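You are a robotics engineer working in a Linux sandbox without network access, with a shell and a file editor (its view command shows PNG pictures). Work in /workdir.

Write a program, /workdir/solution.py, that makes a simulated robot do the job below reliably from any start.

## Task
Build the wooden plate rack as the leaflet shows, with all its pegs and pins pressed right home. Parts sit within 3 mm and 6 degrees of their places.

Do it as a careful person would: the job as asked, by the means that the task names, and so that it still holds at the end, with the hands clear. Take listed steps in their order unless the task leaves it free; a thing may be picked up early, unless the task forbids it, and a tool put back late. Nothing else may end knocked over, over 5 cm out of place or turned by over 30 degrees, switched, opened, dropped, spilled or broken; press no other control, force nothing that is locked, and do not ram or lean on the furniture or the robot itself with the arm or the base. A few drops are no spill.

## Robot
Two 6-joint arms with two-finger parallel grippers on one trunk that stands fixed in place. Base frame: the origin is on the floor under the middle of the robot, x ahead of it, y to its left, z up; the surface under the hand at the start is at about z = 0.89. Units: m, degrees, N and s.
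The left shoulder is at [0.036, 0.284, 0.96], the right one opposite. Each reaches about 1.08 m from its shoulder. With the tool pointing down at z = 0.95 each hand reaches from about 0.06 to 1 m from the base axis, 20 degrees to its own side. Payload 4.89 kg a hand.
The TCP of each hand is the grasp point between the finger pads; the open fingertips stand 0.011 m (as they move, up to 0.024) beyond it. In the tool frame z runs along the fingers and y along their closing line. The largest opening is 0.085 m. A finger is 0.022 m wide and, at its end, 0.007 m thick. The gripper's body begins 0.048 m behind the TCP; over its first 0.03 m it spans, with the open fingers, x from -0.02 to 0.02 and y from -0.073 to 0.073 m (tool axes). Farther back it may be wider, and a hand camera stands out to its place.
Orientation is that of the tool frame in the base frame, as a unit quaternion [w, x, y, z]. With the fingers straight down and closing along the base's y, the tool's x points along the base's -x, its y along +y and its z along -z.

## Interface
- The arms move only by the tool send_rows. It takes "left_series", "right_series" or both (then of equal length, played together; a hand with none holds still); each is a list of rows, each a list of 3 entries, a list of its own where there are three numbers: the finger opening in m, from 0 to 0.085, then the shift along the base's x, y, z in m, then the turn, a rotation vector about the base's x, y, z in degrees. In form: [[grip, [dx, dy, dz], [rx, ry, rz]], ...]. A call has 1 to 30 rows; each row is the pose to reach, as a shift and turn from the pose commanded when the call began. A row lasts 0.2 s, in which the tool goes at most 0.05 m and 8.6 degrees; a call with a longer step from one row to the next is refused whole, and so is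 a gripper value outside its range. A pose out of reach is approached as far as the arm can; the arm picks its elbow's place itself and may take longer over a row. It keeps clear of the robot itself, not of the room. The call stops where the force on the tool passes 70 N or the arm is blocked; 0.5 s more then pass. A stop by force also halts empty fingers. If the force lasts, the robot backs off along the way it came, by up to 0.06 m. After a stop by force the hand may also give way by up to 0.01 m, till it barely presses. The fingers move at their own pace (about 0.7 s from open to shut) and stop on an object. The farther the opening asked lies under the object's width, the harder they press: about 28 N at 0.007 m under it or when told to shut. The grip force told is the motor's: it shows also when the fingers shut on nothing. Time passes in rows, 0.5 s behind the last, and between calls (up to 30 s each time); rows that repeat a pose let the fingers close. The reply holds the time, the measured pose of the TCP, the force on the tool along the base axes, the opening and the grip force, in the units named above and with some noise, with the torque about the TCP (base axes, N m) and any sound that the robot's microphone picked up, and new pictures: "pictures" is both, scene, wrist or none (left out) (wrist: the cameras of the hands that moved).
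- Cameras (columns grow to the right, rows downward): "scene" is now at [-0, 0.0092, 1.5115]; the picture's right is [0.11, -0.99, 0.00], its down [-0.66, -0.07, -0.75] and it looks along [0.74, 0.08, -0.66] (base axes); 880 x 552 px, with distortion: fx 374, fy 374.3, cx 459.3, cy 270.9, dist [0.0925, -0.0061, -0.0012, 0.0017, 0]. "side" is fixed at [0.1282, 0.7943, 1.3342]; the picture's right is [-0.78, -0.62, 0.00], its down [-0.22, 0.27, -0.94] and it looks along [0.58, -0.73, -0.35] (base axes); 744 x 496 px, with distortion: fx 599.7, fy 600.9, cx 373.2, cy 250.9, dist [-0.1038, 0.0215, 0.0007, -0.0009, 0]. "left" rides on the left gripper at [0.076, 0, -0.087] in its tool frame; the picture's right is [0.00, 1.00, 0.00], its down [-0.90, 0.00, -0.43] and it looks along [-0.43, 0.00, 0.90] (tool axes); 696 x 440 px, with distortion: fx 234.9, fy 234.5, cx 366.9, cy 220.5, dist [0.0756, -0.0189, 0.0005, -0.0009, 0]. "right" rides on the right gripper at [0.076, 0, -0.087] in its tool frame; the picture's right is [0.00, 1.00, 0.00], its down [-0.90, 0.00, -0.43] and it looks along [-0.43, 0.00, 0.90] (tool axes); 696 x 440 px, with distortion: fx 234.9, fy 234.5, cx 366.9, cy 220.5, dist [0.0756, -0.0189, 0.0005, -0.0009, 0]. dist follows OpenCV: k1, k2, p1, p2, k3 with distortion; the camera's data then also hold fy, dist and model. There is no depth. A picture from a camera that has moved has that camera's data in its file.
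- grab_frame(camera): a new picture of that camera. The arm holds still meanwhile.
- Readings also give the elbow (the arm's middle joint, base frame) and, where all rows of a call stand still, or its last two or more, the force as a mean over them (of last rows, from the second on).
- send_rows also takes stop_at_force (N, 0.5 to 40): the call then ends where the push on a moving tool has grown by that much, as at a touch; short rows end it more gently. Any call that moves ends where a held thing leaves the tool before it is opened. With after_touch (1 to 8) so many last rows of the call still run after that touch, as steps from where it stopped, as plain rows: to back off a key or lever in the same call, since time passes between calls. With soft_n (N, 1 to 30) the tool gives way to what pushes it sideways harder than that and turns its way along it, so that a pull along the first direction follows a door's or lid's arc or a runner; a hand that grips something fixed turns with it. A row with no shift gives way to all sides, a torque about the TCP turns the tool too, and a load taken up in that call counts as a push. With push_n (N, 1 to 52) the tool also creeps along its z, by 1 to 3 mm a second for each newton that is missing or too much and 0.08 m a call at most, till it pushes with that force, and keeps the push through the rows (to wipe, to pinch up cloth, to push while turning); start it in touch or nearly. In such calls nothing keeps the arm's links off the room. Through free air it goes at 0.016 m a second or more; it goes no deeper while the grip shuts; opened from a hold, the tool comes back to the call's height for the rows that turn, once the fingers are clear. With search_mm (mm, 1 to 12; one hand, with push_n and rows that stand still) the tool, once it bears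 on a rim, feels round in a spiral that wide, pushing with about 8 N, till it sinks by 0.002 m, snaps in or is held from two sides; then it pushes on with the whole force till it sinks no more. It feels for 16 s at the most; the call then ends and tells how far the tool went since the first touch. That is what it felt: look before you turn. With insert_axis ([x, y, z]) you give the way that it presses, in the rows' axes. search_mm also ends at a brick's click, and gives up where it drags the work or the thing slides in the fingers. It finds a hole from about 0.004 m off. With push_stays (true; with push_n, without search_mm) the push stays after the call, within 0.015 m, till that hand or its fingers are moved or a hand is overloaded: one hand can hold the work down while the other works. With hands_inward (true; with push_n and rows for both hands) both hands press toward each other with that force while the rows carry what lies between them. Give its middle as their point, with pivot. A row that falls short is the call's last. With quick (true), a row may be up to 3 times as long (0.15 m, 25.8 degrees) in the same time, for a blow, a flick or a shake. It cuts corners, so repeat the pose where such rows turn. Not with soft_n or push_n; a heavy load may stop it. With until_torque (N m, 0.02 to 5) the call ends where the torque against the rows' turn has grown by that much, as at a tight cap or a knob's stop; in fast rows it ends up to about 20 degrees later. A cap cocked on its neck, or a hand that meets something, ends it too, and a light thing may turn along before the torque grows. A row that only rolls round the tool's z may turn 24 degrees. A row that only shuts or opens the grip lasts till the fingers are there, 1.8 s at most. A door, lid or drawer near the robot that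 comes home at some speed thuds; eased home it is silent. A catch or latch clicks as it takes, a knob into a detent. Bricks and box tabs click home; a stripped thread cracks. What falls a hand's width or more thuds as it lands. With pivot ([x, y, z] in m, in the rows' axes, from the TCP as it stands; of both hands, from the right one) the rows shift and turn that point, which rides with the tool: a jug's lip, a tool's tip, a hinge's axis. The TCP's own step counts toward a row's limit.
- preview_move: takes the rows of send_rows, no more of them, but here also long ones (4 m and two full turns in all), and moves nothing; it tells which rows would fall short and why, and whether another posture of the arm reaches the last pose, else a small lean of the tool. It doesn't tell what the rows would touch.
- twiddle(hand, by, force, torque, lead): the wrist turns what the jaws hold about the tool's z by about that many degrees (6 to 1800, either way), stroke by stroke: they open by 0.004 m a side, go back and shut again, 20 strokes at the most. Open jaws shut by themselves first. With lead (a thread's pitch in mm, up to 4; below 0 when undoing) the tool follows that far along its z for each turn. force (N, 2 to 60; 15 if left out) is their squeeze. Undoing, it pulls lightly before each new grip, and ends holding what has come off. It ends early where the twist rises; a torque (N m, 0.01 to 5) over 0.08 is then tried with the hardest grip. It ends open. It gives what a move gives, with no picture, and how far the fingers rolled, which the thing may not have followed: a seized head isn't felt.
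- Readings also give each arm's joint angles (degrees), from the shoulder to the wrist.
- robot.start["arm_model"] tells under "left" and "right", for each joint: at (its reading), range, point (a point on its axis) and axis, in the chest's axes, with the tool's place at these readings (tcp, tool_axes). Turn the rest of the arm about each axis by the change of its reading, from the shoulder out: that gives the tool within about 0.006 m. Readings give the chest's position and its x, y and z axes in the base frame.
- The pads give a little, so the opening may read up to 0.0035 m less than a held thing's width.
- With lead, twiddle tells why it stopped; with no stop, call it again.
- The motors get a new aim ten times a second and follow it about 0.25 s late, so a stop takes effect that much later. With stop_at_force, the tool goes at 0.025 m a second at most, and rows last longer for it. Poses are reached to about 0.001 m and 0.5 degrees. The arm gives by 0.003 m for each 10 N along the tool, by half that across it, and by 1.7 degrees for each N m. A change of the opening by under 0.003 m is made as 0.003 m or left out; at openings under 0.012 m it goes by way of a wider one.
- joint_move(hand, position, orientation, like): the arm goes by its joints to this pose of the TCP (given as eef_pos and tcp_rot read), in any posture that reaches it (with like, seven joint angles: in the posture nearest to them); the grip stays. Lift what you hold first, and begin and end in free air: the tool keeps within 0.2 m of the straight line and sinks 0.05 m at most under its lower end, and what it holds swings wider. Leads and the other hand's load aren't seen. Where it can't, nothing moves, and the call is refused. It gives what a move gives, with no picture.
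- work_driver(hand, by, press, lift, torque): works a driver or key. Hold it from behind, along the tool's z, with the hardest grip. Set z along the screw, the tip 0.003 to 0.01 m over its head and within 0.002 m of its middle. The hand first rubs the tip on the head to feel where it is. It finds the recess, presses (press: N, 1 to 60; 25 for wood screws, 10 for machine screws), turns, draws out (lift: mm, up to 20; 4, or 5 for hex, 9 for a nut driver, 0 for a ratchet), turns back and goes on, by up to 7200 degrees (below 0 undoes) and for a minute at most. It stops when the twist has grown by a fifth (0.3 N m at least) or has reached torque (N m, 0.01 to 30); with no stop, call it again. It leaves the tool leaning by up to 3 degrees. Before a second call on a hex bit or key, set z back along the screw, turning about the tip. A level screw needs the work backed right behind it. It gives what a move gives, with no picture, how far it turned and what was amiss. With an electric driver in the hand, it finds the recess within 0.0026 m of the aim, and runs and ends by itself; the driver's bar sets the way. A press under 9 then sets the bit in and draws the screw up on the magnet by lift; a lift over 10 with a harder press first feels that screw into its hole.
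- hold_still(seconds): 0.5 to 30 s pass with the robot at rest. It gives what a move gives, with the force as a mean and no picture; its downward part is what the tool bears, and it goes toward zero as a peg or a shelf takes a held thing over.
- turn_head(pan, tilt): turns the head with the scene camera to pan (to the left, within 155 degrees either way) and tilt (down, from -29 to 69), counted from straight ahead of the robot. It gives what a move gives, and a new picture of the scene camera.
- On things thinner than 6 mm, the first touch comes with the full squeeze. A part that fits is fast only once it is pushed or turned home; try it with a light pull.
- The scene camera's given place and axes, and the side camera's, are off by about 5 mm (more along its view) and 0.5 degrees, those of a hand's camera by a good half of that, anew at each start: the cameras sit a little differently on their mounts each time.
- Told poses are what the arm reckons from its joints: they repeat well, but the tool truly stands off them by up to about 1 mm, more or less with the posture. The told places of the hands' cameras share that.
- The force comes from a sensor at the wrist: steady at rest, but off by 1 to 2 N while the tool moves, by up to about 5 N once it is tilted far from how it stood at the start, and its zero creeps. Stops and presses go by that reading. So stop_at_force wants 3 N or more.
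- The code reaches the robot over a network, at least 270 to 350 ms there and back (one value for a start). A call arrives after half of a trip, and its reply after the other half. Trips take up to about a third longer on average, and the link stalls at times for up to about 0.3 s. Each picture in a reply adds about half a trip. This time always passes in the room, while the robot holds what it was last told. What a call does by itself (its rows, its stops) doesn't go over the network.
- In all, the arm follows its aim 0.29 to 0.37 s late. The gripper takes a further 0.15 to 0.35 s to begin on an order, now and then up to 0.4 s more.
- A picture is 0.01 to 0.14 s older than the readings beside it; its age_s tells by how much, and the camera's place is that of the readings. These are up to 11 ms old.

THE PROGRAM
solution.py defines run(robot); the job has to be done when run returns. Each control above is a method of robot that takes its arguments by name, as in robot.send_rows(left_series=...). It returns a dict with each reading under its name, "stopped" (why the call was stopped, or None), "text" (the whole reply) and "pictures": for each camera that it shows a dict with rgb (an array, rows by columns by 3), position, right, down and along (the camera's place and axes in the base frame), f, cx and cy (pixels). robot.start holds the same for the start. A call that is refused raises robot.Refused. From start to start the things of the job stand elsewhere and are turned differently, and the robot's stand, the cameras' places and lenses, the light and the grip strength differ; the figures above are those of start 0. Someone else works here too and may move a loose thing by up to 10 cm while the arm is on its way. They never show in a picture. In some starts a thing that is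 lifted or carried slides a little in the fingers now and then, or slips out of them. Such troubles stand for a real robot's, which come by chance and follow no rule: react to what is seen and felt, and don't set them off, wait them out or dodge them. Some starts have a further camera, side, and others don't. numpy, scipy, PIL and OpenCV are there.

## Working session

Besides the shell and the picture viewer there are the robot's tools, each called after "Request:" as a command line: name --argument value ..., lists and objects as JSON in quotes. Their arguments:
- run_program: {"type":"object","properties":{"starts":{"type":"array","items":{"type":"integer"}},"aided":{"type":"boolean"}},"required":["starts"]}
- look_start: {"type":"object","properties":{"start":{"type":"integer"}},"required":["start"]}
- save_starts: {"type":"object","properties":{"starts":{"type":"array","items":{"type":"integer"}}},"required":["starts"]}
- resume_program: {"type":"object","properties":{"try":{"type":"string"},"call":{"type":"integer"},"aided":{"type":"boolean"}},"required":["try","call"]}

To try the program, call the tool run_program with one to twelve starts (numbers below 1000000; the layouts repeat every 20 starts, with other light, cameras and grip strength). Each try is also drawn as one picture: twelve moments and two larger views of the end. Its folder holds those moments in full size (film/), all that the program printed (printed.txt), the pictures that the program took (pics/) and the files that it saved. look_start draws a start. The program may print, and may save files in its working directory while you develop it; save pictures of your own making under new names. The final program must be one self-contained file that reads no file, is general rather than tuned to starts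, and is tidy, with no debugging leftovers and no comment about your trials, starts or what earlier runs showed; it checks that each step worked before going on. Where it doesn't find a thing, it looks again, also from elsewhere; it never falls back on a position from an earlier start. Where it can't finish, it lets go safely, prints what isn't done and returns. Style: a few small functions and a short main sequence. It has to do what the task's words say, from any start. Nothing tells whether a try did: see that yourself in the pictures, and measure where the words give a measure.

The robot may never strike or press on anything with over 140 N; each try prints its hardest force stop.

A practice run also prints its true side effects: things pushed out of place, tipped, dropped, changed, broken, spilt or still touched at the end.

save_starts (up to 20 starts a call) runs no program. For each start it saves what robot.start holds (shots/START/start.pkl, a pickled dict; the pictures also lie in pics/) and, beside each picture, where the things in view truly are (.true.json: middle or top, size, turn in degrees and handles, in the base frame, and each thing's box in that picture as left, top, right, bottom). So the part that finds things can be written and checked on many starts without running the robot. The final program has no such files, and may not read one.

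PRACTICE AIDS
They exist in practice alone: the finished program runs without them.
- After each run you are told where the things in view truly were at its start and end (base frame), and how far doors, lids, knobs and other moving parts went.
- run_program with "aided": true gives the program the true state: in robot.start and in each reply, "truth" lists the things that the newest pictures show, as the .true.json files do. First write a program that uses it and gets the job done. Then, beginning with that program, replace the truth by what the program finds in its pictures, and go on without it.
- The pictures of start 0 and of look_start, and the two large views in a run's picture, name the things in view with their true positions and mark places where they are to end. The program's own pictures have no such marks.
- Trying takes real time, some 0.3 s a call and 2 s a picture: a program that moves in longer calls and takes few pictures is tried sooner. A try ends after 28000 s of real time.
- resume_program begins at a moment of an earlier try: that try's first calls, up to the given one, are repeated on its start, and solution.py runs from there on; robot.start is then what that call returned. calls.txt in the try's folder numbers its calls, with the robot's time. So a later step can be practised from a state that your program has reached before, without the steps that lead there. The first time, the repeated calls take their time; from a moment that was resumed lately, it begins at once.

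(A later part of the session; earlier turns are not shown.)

Request:
run_program --starts '[0,2,3,4]'

```text
start 0: the program ran to its end; ended at 783 s after 390 calls; force stops 0; side effects: none; picture: runs/006_start0/film.png
truly, at the start (base frame, m): plate rack board middle [0.68, 0.107, 0.902], turned -13.0 degrees; steel hoop middle [0.785, 0.433, 0.952], turned -6.0 degrees; steel hoop middle [0.81, -0.195, 0.951], turned 0.0 degrees; steel spoon pot middle [0.798, -0.33, 0.941], turned -90.0 degrees; long peg middle [0.64, 0.514, 0.951], turned -96.0 degrees; long peg middle [0.633, 0.448, 0.951], turned -96.0 degrees; long peg middle [0.627, 0.382, 0.951], turned -96.0 degrees; long peg middle [0.717, 0.506, 0.951], turned -96.0 degrees; long peg middle [0.71, 0.44, 0.951], turned -96.0 degrees; long peg middle [0.703, 0.375, 0.951], turned -96.0 degrees; short peg middle [0.658, -0.134, 0.929], turned -90.0 degrees; short peg middle [0.658, -0.2, 0.929], turned -90.0 degrees; short peg middle [0.658, -0.266, 0.929], turned -90.0 degrees; short peg middle [0.735, -0.134, 0.929], turned -90.0 degrees; green-tipped pin middle [0.735, -0.2, 0.946], turned -90.0 degrees; green-tipped pin middle [0.735, -0.266, 0.946], turned -90.0 degrees
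truly, at the end (base frame, m): plate rack board middle [0.582, 0.052, 0.902], turned -13.0 degrees; steel hoop middle [0.641, 0.038, 0.957], turned -13.0 degrees; steel hoop middle [0.426, 0.087, 0.957], turned -13.0 degrees; steel spoon pot middle [0.715, 0.057, 0.946], turned -108.0 degrees; long peg middle [0.487, 0.028, 0.956], turned -104.0 degrees; long peg middle [0.47, 0.124, 0.956], turned -103.0 degrees; long peg middle [0.45, 0.036, 0.956], turned -104.0 degrees; long peg middle [0.544, 0.107, 0.956], turned -104.0 degrees; long peg middle [0.524, 0.019, 0.956], turned -103.0 degrees; long peg middle [0.507, 0.115, 0.956], turned -104.0 degrees; short peg middle [0.581, 0.098, 0.934], turned -103.0 degrees; short peg middle [0.561, 0.011, 0.934], turned -103.0 degrees; short peg middle [0.618, 0.09, 0.934], turned -103.0 degrees; short peg middle [0.598, 0.002, 0.934], turned -103.0 degrees; green-tipped pin middle [0.677, -0.069, 0.898], turned 25.0 degrees; green-tipped pin middle [0.721, -0.249, 0.946], turned -94.0 degrees
 0.012 528.8
  pushed 16.5 [-3.  -0.6 12.3]
   note right stopped in row 8 (right hand): the force on the tool changed by as much as was asked; the commanded pose now l [] [599.0, 3.6, 992.3] 0.0 537.4
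  press 0.1 -0.5 [-0.8 -0.2 32.5]
hoop [779.3, 437.3] -8.6 off 6.6 [0.23 0.38]
  board [-1.6, -0.4] 0.2 0.43 0.48 alt 0.19 
   note left stopped in row 8 (left hand): the force on the tool changed by as much as was asked; the commanded pose now li [] [643.9, 39.4, 1019.0] 0.0072 576.6
  in 0.4 xy [-0.1, -0.2] [-0.5  0.6  0.7]
   note left stopped in row 3 (left hand): it sank and bears again, or is held from two sides; the commanded pose is now th ['the left tool went since the first touch: [0.0008, 0.0017, -0.0165]'] [644.7, 41.8, 1002.6] 0.0072 583.5
  SEARCH 16.8 xy [0.7, 2.2] [-0.8  0.   0.6]
   note left stopped in row 7 (left hand): the force on the tool changed by as much as was asked; the commanded pose now li [] [643.2, 39.1, 1035.4] 0.0 592.5
  press -1.3 -1.7 [-0.7  0.9 10.1]
hoop [806.9, -193.7] -5.6 off 4.5 [0.2  0.36]
  board [1.3, -0.5] -0.18 0.43 0.46 alt 0.22 
   note right stopped in row 7 (right hand): the force on the tool changed by as much as was asked; the commanded pose now l [] [424.7, 87.8, 1018.5] 0.0072 633.0
  in 0.7 xy [0.4, 0.1] [-1.   0.3  0.5]
  SEARCH 19.1 xy [4.1, 3.4] [-0.6 -1.1  7. ]
   note right stopped in row 7 (right hand): the force on the tool changed by as much as was asked; the commanded pose now l [] [424.3, 88.3, 1036.4] 0.0 661.9
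  press -0.3 -0.4 [-0.2  0.1  9. ]
spoon pot [782.9, -326.6] 0.0 off 12.2 [0.57 0.58]
  board [-0.3, 1.2] 0.03 0.19 0.36 alt 0.11 
  in 15.9 xy [0.2, 0.5] [-2.  -0.7  7.3]
   note right stopped in row 8 (right hand): the force on the tool changed by as much as was asked; the commanded pose now l [] [715.6, 58.3, 1014.8] 0.0485 708.2
  press 0.7 0.4 [-0.9 -0.3  7.3]
green-tipped pin [728.1, -184.2] 0.0 off 14.9 [0.29 0.2 ]
  board [1.0, 0.1] -0.27 0.19 0.31 alt 0.10 
   note right stopped in row 8 (right hand): the force on the tool changed by as much as was asked; the commanded pose now l [] [671.9, -20.4, 1002.5] 0.0173 741.0
  in 0.7 xy [-0.1, -0.2] [0.  0.8 0.7]
  SEARCH 4.7 xy [4.0, -1.2] [0.3 2.4 6.6]
   note right stopped in row 6 (right hand): the force on the tool changed by as much as was asked; the commanded pose now l [] [676.7, -22.8, 992.5] 0.0181 762.4
  pushed 10.7 [-0.2  0.7  0. ]
   note right  ['heard: thud'] [676.7, -22.2, 993.4] 0.034 765.3
TROUBLE nothing to press

start 2: the program ran to its end; ended at 892 s after 420 calls; force stops 0; side effects: none; picture: runs/006_start2/film.png
truly, at the start (base frame, m): plate rack board middle [0.609, -0.042, 0.902], turned -166.0 degrees; steel hoop middle [0.74, 0.26, 0.952], turned -14.0 degrees; steel hoop middle [0.76, -0.345, 0.951], turned 0.0 degrees; steel spoon pot middle [0.748, -0.48, 0.941], turned -90.0 degrees; long peg middle [0.608, 0.36, 0.951], turned -104.0 degrees; long peg middle [0.593, 0.296, 0.951], turned -104.0 degrees; long peg middle [0.577, 0.232, 0.951], turned -104.0 degrees; long peg middle [0.683, 0.342, 0.951], turned -104.0 degrees; long peg middle [0.667, 0.278, 0.951], turned -104.0 degrees; long peg middle [0.652, 0.214, 0.951], turned -104.0 degrees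; short peg middle [0.608, -0.284, 0.929], turned -90.0 degrees; short peg middle [0.608, -0.35, 0.929], turned -90.0 degrees; short peg middle [0.608, -0.416, 0.929], turned -90.0 degrees; short peg middle [0.685, -0.284, 0.929], turned -90.0 degrees; green-tipped pin middle [0.685, -0.35, 0.946], turned -90.0 degrees; green-tipped pin middle [0.685, -0.416, 0.946], turned -90.0 degrees
truly, at the end (base frame, m): plate rack board middle [0.581, -0.027, 0.902], turned -171.0 degrees; steel hoop middle [0.741, -0.002, 0.957], turned -171.0 degrees; steel hoop middle [0.518, -0.038, 0.957], turned -171.0 degrees; steel spoon pot middle [0.461, -0.082, 0.946], turned -81.0 degrees; long peg middle [0.66, 0.03, 0.956], turned -72.0 degrees; long peg middle [0.712, -0.053, 0.956], turned -81.0 degrees; long peg middle [0.698, 0.036, 0.956], turned -81.0 degrees; long peg middle [0.637, -0.064, 0.956], turned -62.0 degrees; long peg middle [0.623, 0.024, 0.956], turned -79.0 degrees; long peg middle [0.674, -0.059, 0.956], turned -80.0 degrees; short peg middle [0.599, -0.07, 0.934], turned -66.0 degrees; short peg middle [0.585, 0.019, 0.934], turned -81.0 degrees; short peg middle [0.562, -0.076, 0.934], turned -81.0 degrees; short peg middle [0.548, 0.013, 0.934], turned -80.0 degrees; green-tipped pin middle [0.471, 0.007, 0.951], turned -106.0 degrees; green-tipped pin middle [0.672, -0.404, 0.946], turned -93.0 degrees
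manded pose now li [] [741.7, -1.8, 1019.4] 0.0073 665.8
  in -0.1 xy [-0.0, 0.5] [ 0.3 -0.8  0. ]
   note left stopped in row 3 (left hand): it sank and bears again, or is held from two sides; the commanded pose is now th ['the left tool went since the first touch: [0.0001, -0.0027, -0.0166]'] [742.0, -5.4, 1002.5] 0.0073 672.3
  SEARCH 16.8 xy [0.3, -3.1] [-0.5 -0.1  1.2]
   note left stopped in row 8 (left hand): the force on the tool changed by as much as was asked; the commanded pose now li [] [742.4, -1.5, 1036.5] 0.0 681.9
  press -0.2 -0.6 [-0.8 -0.3 10.5]
hoop [756.8, -345.2] -5.2 off 4.0 [0.2  0.38]
  board [-0.0, -1.3] -0.38 0.37 0.46 alt 0.17 
  in 16.5 xy [0.0, 0.7] [-1.4  2.1  8.2]
   note right stopped in row 7 (right hand): the force on the tool changed by as much as was asked; the commanded pose now l [] [519.7, -37.4, 1036.6] 0.0 737.4
  press -0.1 -0.4 [-0.7  0.2  9.7]
spoon pot [734.6, -478.0] -0.6 off 9.0 [0.49 0.51]
  board [0.6, -1.0] -0.15 0.17 0.32 alt 0.07 
   note right stopped in row 11 (right hand): the force on the tool changed by as much as was asked; the commanded pose now  [] [460.4, -81.2, 986.3] 0.0539 774.9
  in 11.3 xy [-0.1, -0.1] [-0.3  0.3  2.6]
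   note right stopped in row 7 (right hand): the force on the tool changed by as much as was asked; the commanded pose now l [] [460.4, -81.9, 1015.6] 0.0486 784.0
  press 1.5 1.2 [-1.3  0.8  9.4]
green-tipped pin [678.6, -338.5] -0.6 off 11.4 [0.25 0.15]
  board [-1.1, 0.5] 0.03 0.21 0.37 alt 0.09 
   note right stopped in row 8 (right hand): the force on the tool changed by as much as was asked; the commanded pose now l [] [473.1, 8.1, 1003.1] 0.0175 819.4
  in 0.0 xy [0.6, 0.8] [-0.6  0.9  2.7]
  SEARCH 4.6 xy [-0.1, -5.3] [-0.3  1.8  8.7]
   note right stopped in row 8 (right hand): the force on the tool changed by as much as was asked; the commanded pose now l [] [471.6, 1.7, 984.8] 0.0147 841.4
  pushed 18.3 [-0.2  0.4  0.5]
   note right stopped in row 5 (right hand): the force on the tool changed by as much as was asked; the commanded pose now l [] [473.0, 7.9, 1037.0] 0.0 849.9
   note right  ['heard: snap'] [473.3, 9.0, 1026.6] 0.0 852.7
  press 10.8 0.4 [-0.7  0.5 32.9]
green-tipped pin [667.0, -398.6] -0.6 off 12.4 [0.09 0.08]
  WIDE [583.4, -315.2] 0.21
green-tipped pin [572.7, -330.8] -0.6 off 18.9 [ 0.31 -0.07]
  WIDE [706.0, -254.9] 0.19
green-tipped pin [716.3, -240.6] -0.6 off 17.6 [0.1  0.18]
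  WIDE [614.2, -270.2] 0.29
TROUBLE cannot find green-tipped pin

start 3: the program ran to its end; ended at 827 s after 422 calls; force stops 0; side effects: none; picture: runs/006_start3/film.png
truly, at the start (base frame, m): plate rack board middle [0.592, -0.051, 0.902], turned -173.0 degrees; steel hoop middle [0.732, 0.36, 0.952], turned 9.0 degrees; steel hoop middle [0.76, -0.295, 0.951], turned 0.0 degrees; steel spoon pot middle [0.748, -0.43, 0.941], turned -90.0 degrees; long peg middle [0.572, 0.402, 0.951], turned -81.0 degrees; long peg middle [0.582, 0.337, 0.951], turned -81.0 degrees; long peg middle [0.592, 0.272, 0.951], turned -81.0 degrees; long peg middle [0.648, 0.414, 0.951], turned -81.0 degrees; long peg middle [0.658, 0.349, 0.951], turned -81.0 degrees; long peg middle [0.668, 0.283, 0.951], turned -81.0 degrees; short peg middle [0.608, -0.234, 0.929], turned -90.0 degrees; short peg middle [0.608, -0.3, 0.929], turned -90.0 degrees; short peg middle [0.608, -0.366, 0.929], turned -90.0 degrees; short peg middle [0.685, -0.234, 0.929], turned -90.0 degrees; green-tipped pin middle [0.685, -0.3, 0.946], turned -90.0 degrees; green-tipped pin middle [0.685, -0.366, 0.946], turned -90.0 degrees
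truly, at the end (base frame, m): plate rack board middle [0.572, -0.036, 0.902], turned -176.0 degrees; steel hoop middle [0.733, -0.025, 0.957], turned -176.0 degrees; steel hoop middle [0.508, -0.04, 0.957], turned -176.0 degrees; steel spoon pot middle [0.446, -0.079, 0.946], turned -84.0 degrees; long peg middle [0.655, 0.014, 0.956], turned -87.0 degrees; long peg middle [0.699, -0.073, 0.956], turned -87.0 degrees; long peg middle [0.693, 0.017, 0.956], turned -87.0 degrees; long peg middle [0.623, -0.078, 0.956], turned -87.0 degrees; long peg middle [0.618, 0.012, 0.956], turned -87.0 degrees; long peg middle [0.661, -0.076, 0.956], turned -87.0 degrees; short peg middle [0.585, -0.08, 0.934], turned -86.0 degrees; short peg middle [0.58, 0.009, 0.934], turned -86.0 degrees; short peg middle [0.548, -0.083, 0.934], turned -86.0 degrees; short peg middle [0.542, 0.007, 0.934], turned -87.0 degrees; green-tipped pin middle [0.466, 0.009, 0.951], turned -87.0 degrees; green-tipped pin middle [0.416, 0.006, 0.951], turned -87.0 degrees
nd): the force on the tool changed by as much as was asked; the commanded pose now l [] [509.0, -39.4, 1036.6] 0.0 676.2
  press -0.1 -0.5 [-0.3 -1.6  9.8]
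spoon pot [748.0, -426.8] 0.0 off 2.2 [0.54 0.48]
  board [-0.3, 0.8] 0.31 0.16 0.32 alt 0.07 
   note right stopped in row 12 (right hand): the force on the tool changed by as much as was asked; the commanded pose now  [] [446.7, -77.8, 982.8] 0.054 712.0
  in 15.7 xy [0.4, -0.8] [-0.3 -0.5  0.5]
   note right stopped in row 7 (right hand): the force on the tool changed by as much as was asked; the commanded pose now l [] [446.3, -77.5, 1015.4] 0.0488 720.5
  press 1.3 0.4 [-1.1  0.3 12.4]
   note right stopped in row 2 (right hand): the held thing left the tool; the commanded pose is now the measured one [] [446.3, -77.6, 1015.6] 0.0492 725.0
green-tipped pin [685.6, -298.5] 0.0 off 0.4 [0.35 0.36]
  board [0.1, -0.8] -0.31 0.22 0.35 alt 0.10 
   note right stopped in row 7 (right hand): the force on the tool changed by as much as was asked; the commanded pose now l [] [465.9, 10.4, 1001.8] 0.0177 754.6
  in 1.5 xy [0.4, 0.3] [-0.3 -0.3 -0.8]
   note right stopped in row 3 (right hand): it sank and bears again, or is held from two sides; the commanded pose is now t ['the right tool went since the first touch: [0.0003, -0.0002, -0.0053]'] [466.1, 9.7, 991.5] 0.0177 759.3
  SEARCH 11.8 xy [0.6, -0.4] [-0.5 -0.2  0.2]
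   note right stopped in row 6 (right hand): the force on the tool changed by as much as was asked; the commanded pose now l ['heard: snap'] [467.7, 10.6, 986.7] 0.0177 761.9
  pushed 16.6 [ 0.3 -0.6 -0.1]
   note right stopped in row 7 (right hand): the force on the tool changed by as much as was asked; the commanded pose now l [] [466.0, 10.5, 1026.8] 0.0 770.4
  press 0.6 0.3 [-2.3 -0.8 31.6]
green-tipped pin [685.1, -364.3] 0.0 off 0.5 [0.39 0.39]
  board [-0.1, -0.6] -0.26 0.17 0.28 alt 0.09 
   note right stopped in row 11 (right hand): the force on the tool changed by as much as was asked; the commanded pose now  [] [416.6, 6.8, 991.4] 0.0177 805.7
  in 11.9 xy [0.6, 0.0] [ 0.3 -0.8 -2.3]
   note right stopped in row 5 (right hand): the force on the tool changed by as much as was asked; the commanded pose now l ['heard: snap'] [417.0, 7.0, 988.2] 0.0177 807.5
  pushed 15.1 [ 0.4 -0.7 -6. ]
   note right stopped in row 7 (right hand): the force on the tool changed by as much as was asked; the commanded pose now l [] [416.2, 6.9, 1027.2] 0.0 816.3
  press 1.0 0.2 [-2.1 -0.8 33.2]
DONE

start 4: the program ran to its end; ended at 628 s after 304 calls; force stops 0; side effects: pr hoop0 is still touched; picture: runs/006_start4/film.png
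truly, at the start (base frame, m): plate rack board middle [0.54, 0.097, 0.902], turned -14.0 degrees; steel hoop middle [0.683, 0.373, 0.952], turned -5.0 degrees; steel hoop middle [0.71, -0.245, 0.951], turned 0.0 degrees; steel spoon pot middle [0.698, -0.38, 0.941], turned -90.0 degrees; long peg middle [0.537, 0.451, 0.951], turned -95.0 degrees; long peg middle [0.531, 0.385, 0.951], turned -95.0 degrees; long peg middle [0.526, 0.319, 0.951], turned -95.0 degrees; long peg middle [0.613, 0.444, 0.951], turned -95.0 degrees; long peg middle [0.608, 0.379, 0.951], turned -95.0 degrees; long peg middle [0.603, 0.313, 0.951], turned -95.0 degrees; short peg middle [0.558, -0.184, 0.929], turned -90.0 degrees; short peg middle [0.558, -0.25, 0.929], turned -90.0 degrees; short peg middle [0.558, -0.316, 0.929], turned -90.0 degrees; short peg middle [0.635, -0.184, 0.929], turned -90.0 degrees; green-tipped pin middle [0.635, -0.25, 0.946], turned -90.0 degrees; green-tipped pin middle [0.635, -0.316, 0.946], turned -90.0 degrees
truly, at the end (base frame, m): plate rack board middle [0.54, 0.097, 0.902], turned -14.0 degrees; steel hoop middle [0.398, 0.501, 1.151], turned -90.0 degrees; steel hoop middle [0.71, -0.244, 0.951], turned 0.0 degrees; steel spoon pot middle [0.698, -0.379, 0.941], turned -90.0 degrees; long peg middle [0.445, 0.074, 0.956], turned -105.0 degrees; long peg middle [0.429, 0.17, 0.956], turned -106.0 degrees; long peg middle [0.408, 0.083, 0.956], turned -105.0 degrees; long peg middle [0.503, 0.152, 0.956], turned -104.0 degrees; long peg middle [0.482, 0.065, 0.956], turned -105.0 degrees; long peg middle [0.466, 0.161, 0.956], turned -105.0 degrees; short peg middle [0.54, 0.144, 0.934], turned -105.0 degrees; short peg middle [0.519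, 0.056, 0.934], turned -103.0 degrees; short peg middle [0.577, 0.135, 0.934], turned -105.0 degrees; short peg middle [0.556, 0.047, 0.934], turned -105.0 degrees; green-tipped pin middle [0.635, -0.249, 0.946], turned -90.0 degrees; green-tipped pin middle [0.635, -0.315, 0.946], turned -90.0 degrees
note right stopped in row 8 (right hand): the force on the tool changed by as much as was asked; the commanded pose now l [] [519.6, 57.8, 992.6] 0.0 448.4
  press 0.4 -0.2 [-1.2 -0.7 32.4]
short peg [558.1, -314.4] 0.6 off 0.9 [0.54 0.48]
  board [-0.2, -0.1] -0.19 0.29 0.32 alt 0.17 
   note right stopped in row 8 (right hand): the force on the tool changed by as much as was asked; the commanded pose now l [] [577.9, 136.0, 972.4] 0.0121 484.1
  in 0.4 xy [0.3, -0.0] [-0.6 -1.3  0.7]
   note right stopped in row 3 (right hand): it sank and bears again, or is held from two sides; the commanded pose is now t ['the right tool went since the first touch: [-0.0004, -0.0007, -0.0116]'] [577.5, 135.7, 960.6] 0.0121 490.9
  SEARCH 12.2 xy [-0.1, -0.3] [-0.8 -0.4  1.7]
   note right stopped in row 5 (right hand): the force on the tool changed by as much as was asked; the commanded pose now l ['heard: snap'] [577.4, 135.7, 956.1] 0.0121 493.3
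  pushed 16.7 [ 0.2 -0.3  1.9]
   note right stopped in row 7 (right hand): the force on the tool changed by as much as was asked; the commanded pose now l [] [577.4, 136.7, 992.8] 0.0 502.3
  press 0.6 -0.2 [-0.4 -0.4 31.3]
short peg [635.6, -182.0] 0.6 off 2.0 [0.46 0.38]
  board [0.2, -0.3] 0.19 0.25 0.25 alt 0.16 
   note right stopped in row 8 (right hand): the force on the tool changed by as much as was asked; the commanded pose now l [] [556.8, 48.5, 972.6] 0.0121 536.9
  in 0.7 xy [0.6, 0.2] [-0.3 -0.6  0.7]
   note right stopped in row 3 (right hand): it sank and bears again, or is held from two sides; the commanded pose is now t ['the right tool went since the first touch: [0.0008, -0.0003, -0.0111]'] [556.4, 48.0, 961.1] 0.0121 543.3
  SEARCH 12.2 xy [0.2, -0.3] [ 0.1 -0.5  1.7]
   note right stopped in row 5 (right hand): the force on the tool changed by as much as was asked; the commanded pose now l ['heard: snap'] [556.5, 48.1, 956.7] 0.0121 545.8
  pushed 16.6 [-0.2 -0.8  1.1]
   note right stopped in row 7 (right hand): the force on the tool changed by as much as was asked; the commanded pose now l [] [556.6, 48.6, 992.6] 0.0 554.8
  press 0.4 -0.0 [-1.5 -0.6 32.9]
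hoop [678.0, 374.6] -10.8 off 4.6 [0.19 0.38]
  board [-1.6, -0.9] -0.34 0.41 0.46 alt 0.19 
   note left stopped in row 8 (left hand): the force on the tool changed by as much as was asked; the commanded pose now li [] [601.2, 83.0, 1019.1] 0.0071 595.6
  in 0.5 xy [0.2, -0.1] [0.7 0.3 0. ]
  SEARCH 2.6 xy [0.1, -5.8] [0.8 3.  9.9]
TROUBLE no hole
```

```bash
cd /workdir && cat build.sh && wc -l src/*.py && cat src/0_dev.py src/a_vision.py
```

```text
#!/bin/bash
cd /workdir; cat src/0_dev.py src/a_vision.py src/b_hand.py src/c_job.py > solution.py; python3 -c "import solution"
    8 src/0_dev.py
  182 src/a_vision.py
  123 src/b_hand.py
  226 src/c_job.py
   60 src/x_exp.py
  599 total
import pickle as _pk  #DEV
_REC = []  #DEV
def log(*a): print(*a, flush=True)  #DEV
def mm(v): return (np.asarray(v) * 1e3).round(1).tolist()  #DEV
TAG = ['']  #DEV
def record(hand, view):  #DEV
    _REC.append(dict(tag=TAG[0], side=hand.side, at=hand.at, axes=hand.axes, opening=hand.opening, mount=hand.mount, position=view.picture['position'], t=hand.reply['time_s']))  #DEV
    _pk.dump(_REC, open('rec.pkl', 'wb'))  #DEV
import cv2
import numpy as np
from scipy.ndimage import maximum_filter
from scipy.optimize import least_squares
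from scipy.spatial.transform import Rotation

UP = np.array([0.0, 0.0, 1.0])
TABLE = 0.890
BOARD_TOP = TABLE + 0.025
TRAY_FLOOR = TABLE + 0.004
BLOCK_TOP = TRAY_FLOOR + 0.015
HOLES = [(u, v, 0.004 if u in (-0.162, 0.064) else 0.006) for u in (-0.162, -0.125, -0.087, -0.049, -0.011, 0.027, 0.064) for v in (-0.045, 0.045)]
HOLES += [(0.103, -0.052, 0.006), (0.153, -0.052, 0.006), (0.129, 0.034, 0.0285)]


def spin(angle):
    c, s = np.cos(angle), np.sin(angle)
    return np.array([[c, -s, 0], [s, c, 0], [0, 0, 1]])


def unit(v):
    return v / np.maximum(np.linalg.norm(v, axis=-1, keepdims=True), 1e-9)


def placed(pose, points):
    """Points of a thing that stands at pose (x, y, turn), in the base frame."""
    return np.asarray(points, float) @ spin(pose[2]).T + [pose[0], pose[1], 0]


# A shape is an array with one row for each bit of edge: place, direction, radius.
# A radius above zero marks the axis of a round rod, whose two outlines depend on the viewer.

def bar(a, b, radius=0.0, spacing=0.006):
    a, b = np.array(a, float), np.array(b, float)
    n = max(2, round(np.linalg.norm(b - a) / spacing))
    along = (np.arange(n)[:, None] + 0.5) / n
    return np.c_[a + along * (b - a), np.tile(unit(b - a), (n, 1)), np.full(n, radius)]


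def ring(x, y, z, radius, n=12):
    c, s = np.cos(np.arange(n) * 2 * np.pi / n), np.sin(np.arange(n) * 2 * np.pi / n)
    return np.c_[x + radius * c, y + radius * s, np.full(n, z), -s, c, np.zeros((n, 2))]


def rectangle(length, width, z, spacing=0.012):
    corners = [(a * length / 2, b * width / 2, z) for a, b in ((1, 1), (-1, 1), (-1, -1), (1, -1))]
    return np.vstack([bar(corners[i - 1], corners[i], 0, spacing) for i in range(4)])


def shifted(shape, x, y, z=0.0):
    return shape + [x, y, z, 0, 0, 0, 0]


class View:
    """One picture, with the geometry of its camera and maps of its edges."""

    def __init__(self, picture, mount=np.zeros(6), hidden=()):
        self.picture, self.hidden, self.maps = picture, hidden, {}
        self.remount(mount)

    def remount(self, mount):
        axes = np.array([self.picture[k] for k in ("right", "down", "along")], float)
        self.eye = self.picture["position"] + mount[:3] @ axes
        self.axes = Rotation.from_rotvec(mount[3:6]).as_matrix() @ axes

    def pixels(self, points):
        p = self.picture
        k1, k2, p1, p2, k3 = (float(k) for k in p["dist"])
        q = (points - self.eye.astype(points.dtype)) @ self.axes.T.astype(points.dtype)
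        depth = np.maximum(q[..., 2], 0.01)
        x, y = q[..., 0] / depth, q[..., 1] / depth
        r2 = np.minimum(x * x + y * y, 4.0)
        radial = 1 + r2 * (k1 + r2 * (k2 + r2 * k3))
        u = x * radial + 2 * p1 * x * y + p2 * (r2 + 2 * x * x)
        v = y * radial + 2 * p2 * x * y + p1 * (r2 + 2 * y * y)
        return u * float(p["f"]) + float(p["cx"]), v * float(p["fy"]) + float(p["cy"])

    def edge_map(self, blur):
        """Edge strength and doubled edge angle as a complex number, and a mask of what is seen."""
        if blur not in self.maps:
            if blur:
                sharp = self.edge_map(0)
                self.maps[blur] = np.dstack([cv2.GaussianBlur(sharp[..., :2], (0, 0), 2 * blur), sharp[..., 2]])
            else:
                self.maps[0] = self.sharp_edges()
        return self.maps[blur]

    def sharp_edges(self):
        rgb = cv2.resize(self.picture["rgb"].astype(np.float32), None, fx=2, fy=2, interpolation=cv2.INTER_CUBIC)
        level = cv2.blur(rgb.mean(axis=2), (25, 25)) + 25
        mix = np.float32([[0.33, 0.33, 0.33], [1.0, 0, -1.0], [-0.5, 1.0, -0.5]])
        colour = cv2.GaussianBlur(rgb @ mix.T, (0, 0), 1.2)
        gx, gy = (cv2.Sobel(colour, cv2.CV_32F, *d, scale=0.25) / level[..., None] for d in ((1, 0), (0, 1)))
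        xx, yy, xy = (gx * gx).sum(2), (gy * gy).sum(2), (gx * gy).sum(2)
        size = np.sqrt(xx + yy) + 1e-6
        seen = np.ones(size.shape, np.float32)
        for corners in self.hidden:
            hull = cv2.convexHull(np.int32(2 * np.column_stack(self.pixels(corners))))
            cv2.fillConvexPoly(seen, hull, 0)
        gain = seen / size / (size + 0.15)
        return np.dstack([(yy - xx) * gain, -2 * xy * gain, seen])

    def outline(self, shape, pose):
        """The shape's edges as seen from here: points and directions in the base frame."""
        points, ways, radii = placed(pose, shape[:, :3]), shape[:, 3:6] @ spin(pose[2]).T, shape[:, 6:]
        side = unit(np.cross(ways, points - self.eye)) * radii
        rods = radii[:, 0] > 0
        return np.vstack([points + side, (points - side)[rods]]), np.vstack([ways, ways[rods]])

    def support(self, points, ways, blur=0):
        """How well the picture shows an edge running this way at each point, and whether it is in view."""
        points, ways = np.atleast_2d(points.T).T.astype(np.float32), ways.astype(np.float32)
        u, v = self.pixels(points)
        du, dv = self.pixels(points + 0.001 * ways)
        du, dv = du - u, dv - v
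        found = cv2.remap(self.edge_map(blur), 2 * u + 0.5, 2 * v + 0.5, cv2.INTER_LINEAR)
        fit = (found[..., 0] * (du * du - dv * dv) + found[..., 1] * 2 * du * dv) / (du * du + dv * dv + 1e-9)
        return fit, found[..., 2]


def scores(views, shape, pose, shifts, turns, step):
    """Mean edge support for the shape at each turn and shift away from pose."""
    total = np.zeros((len(turns), len(shifts)))
    for view in views:
        distance = np.linalg.norm(view.eye - placed(pose, shape[:, :3].mean(0)))
        blur = round(1.0 * step * view.picture["f"] / distance) / 2
        for i, turn in enumerate(turns):
            points, ways = view.outline(shape, pose + [0, 0, turn])
            for j in range(0, len(shifts), 2000):
                total[i, j:j + 2000] += view.support(points + shifts[j:j + 2000, None], ways, blur)[0].mean(1)
    return total / len(views)


def peaks(views, shape, pose, reach, turn, step, count=1):
    """The best poses on a grid round pose; reach in m (one value, or x and y), turn in radians."""
    xs, ys = (np.arange(-np.ceil(r / step), np.ceil(r / step) + 1) * step for r in np.broadcast_to(reach, 2))
    notch = step / np.linalg.norm(shape[:, :2], axis=1).mean() if turn else 1
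    turns = np.arange(-np.ceil(turn / notch), np.ceil(turn / notch) + 1) * notch
    shifts = np.stack(np.meshgrid(xs, ys, [0], indexing="ij"), -1).reshape(-1, 3)
    table = scores(views, shape, pose, shifts, turns, step).reshape(len(turns), len(xs), len(ys))
    tops = np.argwhere(table == maximum_filter(table, 5))
    tops = sorted(tops, key=lambda t: -table[tuple(t)])[:count]
    return [(pose + [xs[j], ys[k], turns[i]], table[i, j, k]) for i, j, k in tops], notch


def refine(views, shape, pose, reach, turn=0.0, step=None, finest=0.0001):
    """Pose of the shape that fits the pictures best, from coarse to fine, and its score."""
    step = step or min(reach / 3, 0.002)
    while True:
        ((pose, score),), notch = peaks(views, shape, np.array(pose, float), reach, turn, step)
        if step <= finest:
            return pose, score
        reach, turn, step = step, notch if turn else 0, step / 2


def search(views, shape, pose, reach, turn, step, count=8, coarse=None, finest=0.0005):
    """Like refine, over a wide area: follows up several candidates."""
    found, notch = peaks(views, shape if coarse is None else coarse, np.array(pose, float), reach, turn, step, count)
    fits = [refine(views, shape, p, step, notch if turn else 0, step / 2, finest) for p, _ in found]
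    return sorted(fits, key=lambda f: -f[1])


BOARD_EDGE = rectangle(0.36, 0.16, BOARD_TOP)
BOARD = np.vstack([BOARD_EDGE] + [ring(u, v, BOARD_TOP, r, 10 if r < 0.01 else 30) for u, v, r in HOLES])


def peg_shape(length, cap=0.0):
    top = TRAY_FLOOR + length
    parts = [bar((0, 0, BOARD_TOP + 0.003), (0, 0, top - cap - 0.003), 0.006, 0.004), ring(0, 0, top, 0.0055, 8)]
    if cap:
        parts.append(bar((0, 0, top - cap + 0.004), (0, 0, top - 0.005), 0.009, 0.003))
    return np.vstack(parts)


LONG, SHORT, PIN = peg_shape(0.115), peg_shape(0.07), peg_shape(0.104, 0.022)
HOOP = np.vstack([bar((0, v, BOARD_TOP + 0.005), (0, v, TRAY_FLOOR + 0.092), 0.004, 0.004) for v in (-0.045, 0.045)]
                 + [bar((0, -0.026, TRAY_FLOOR + 0.111), (0, 0.026, TRAY_FLOOR + 0.111), 0.004, 0.004)])
POT = np.vstack([bar((0, 0, BOARD_TOP), (0, 0, TRAY_FLOOR + 0.09), 0.028, 0.004), ring(0, 0, TRAY_FLOOR + 0.095, 0.0265, 40)])
GRID = [(x, y) for x in (-0.0385, 0.0385) for y in (0.066, 0, -0.066)]
BLOCK = rectangle(0.124, 0.19, BLOCK_TOP)
KIT_L = np.vstack([BLOCK] + [shifted(LONG, *p) for p in GRID] + [shifted(HOOP, 0.1135, 0)])
KIT_R = np.vstack([BLOCK] + [shifted(s, *p) for s, p in zip([SHORT] * 4 + [PIN] * 2, GRID)] + [shifted(HOOP, 0.1135, 0.005)])
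```

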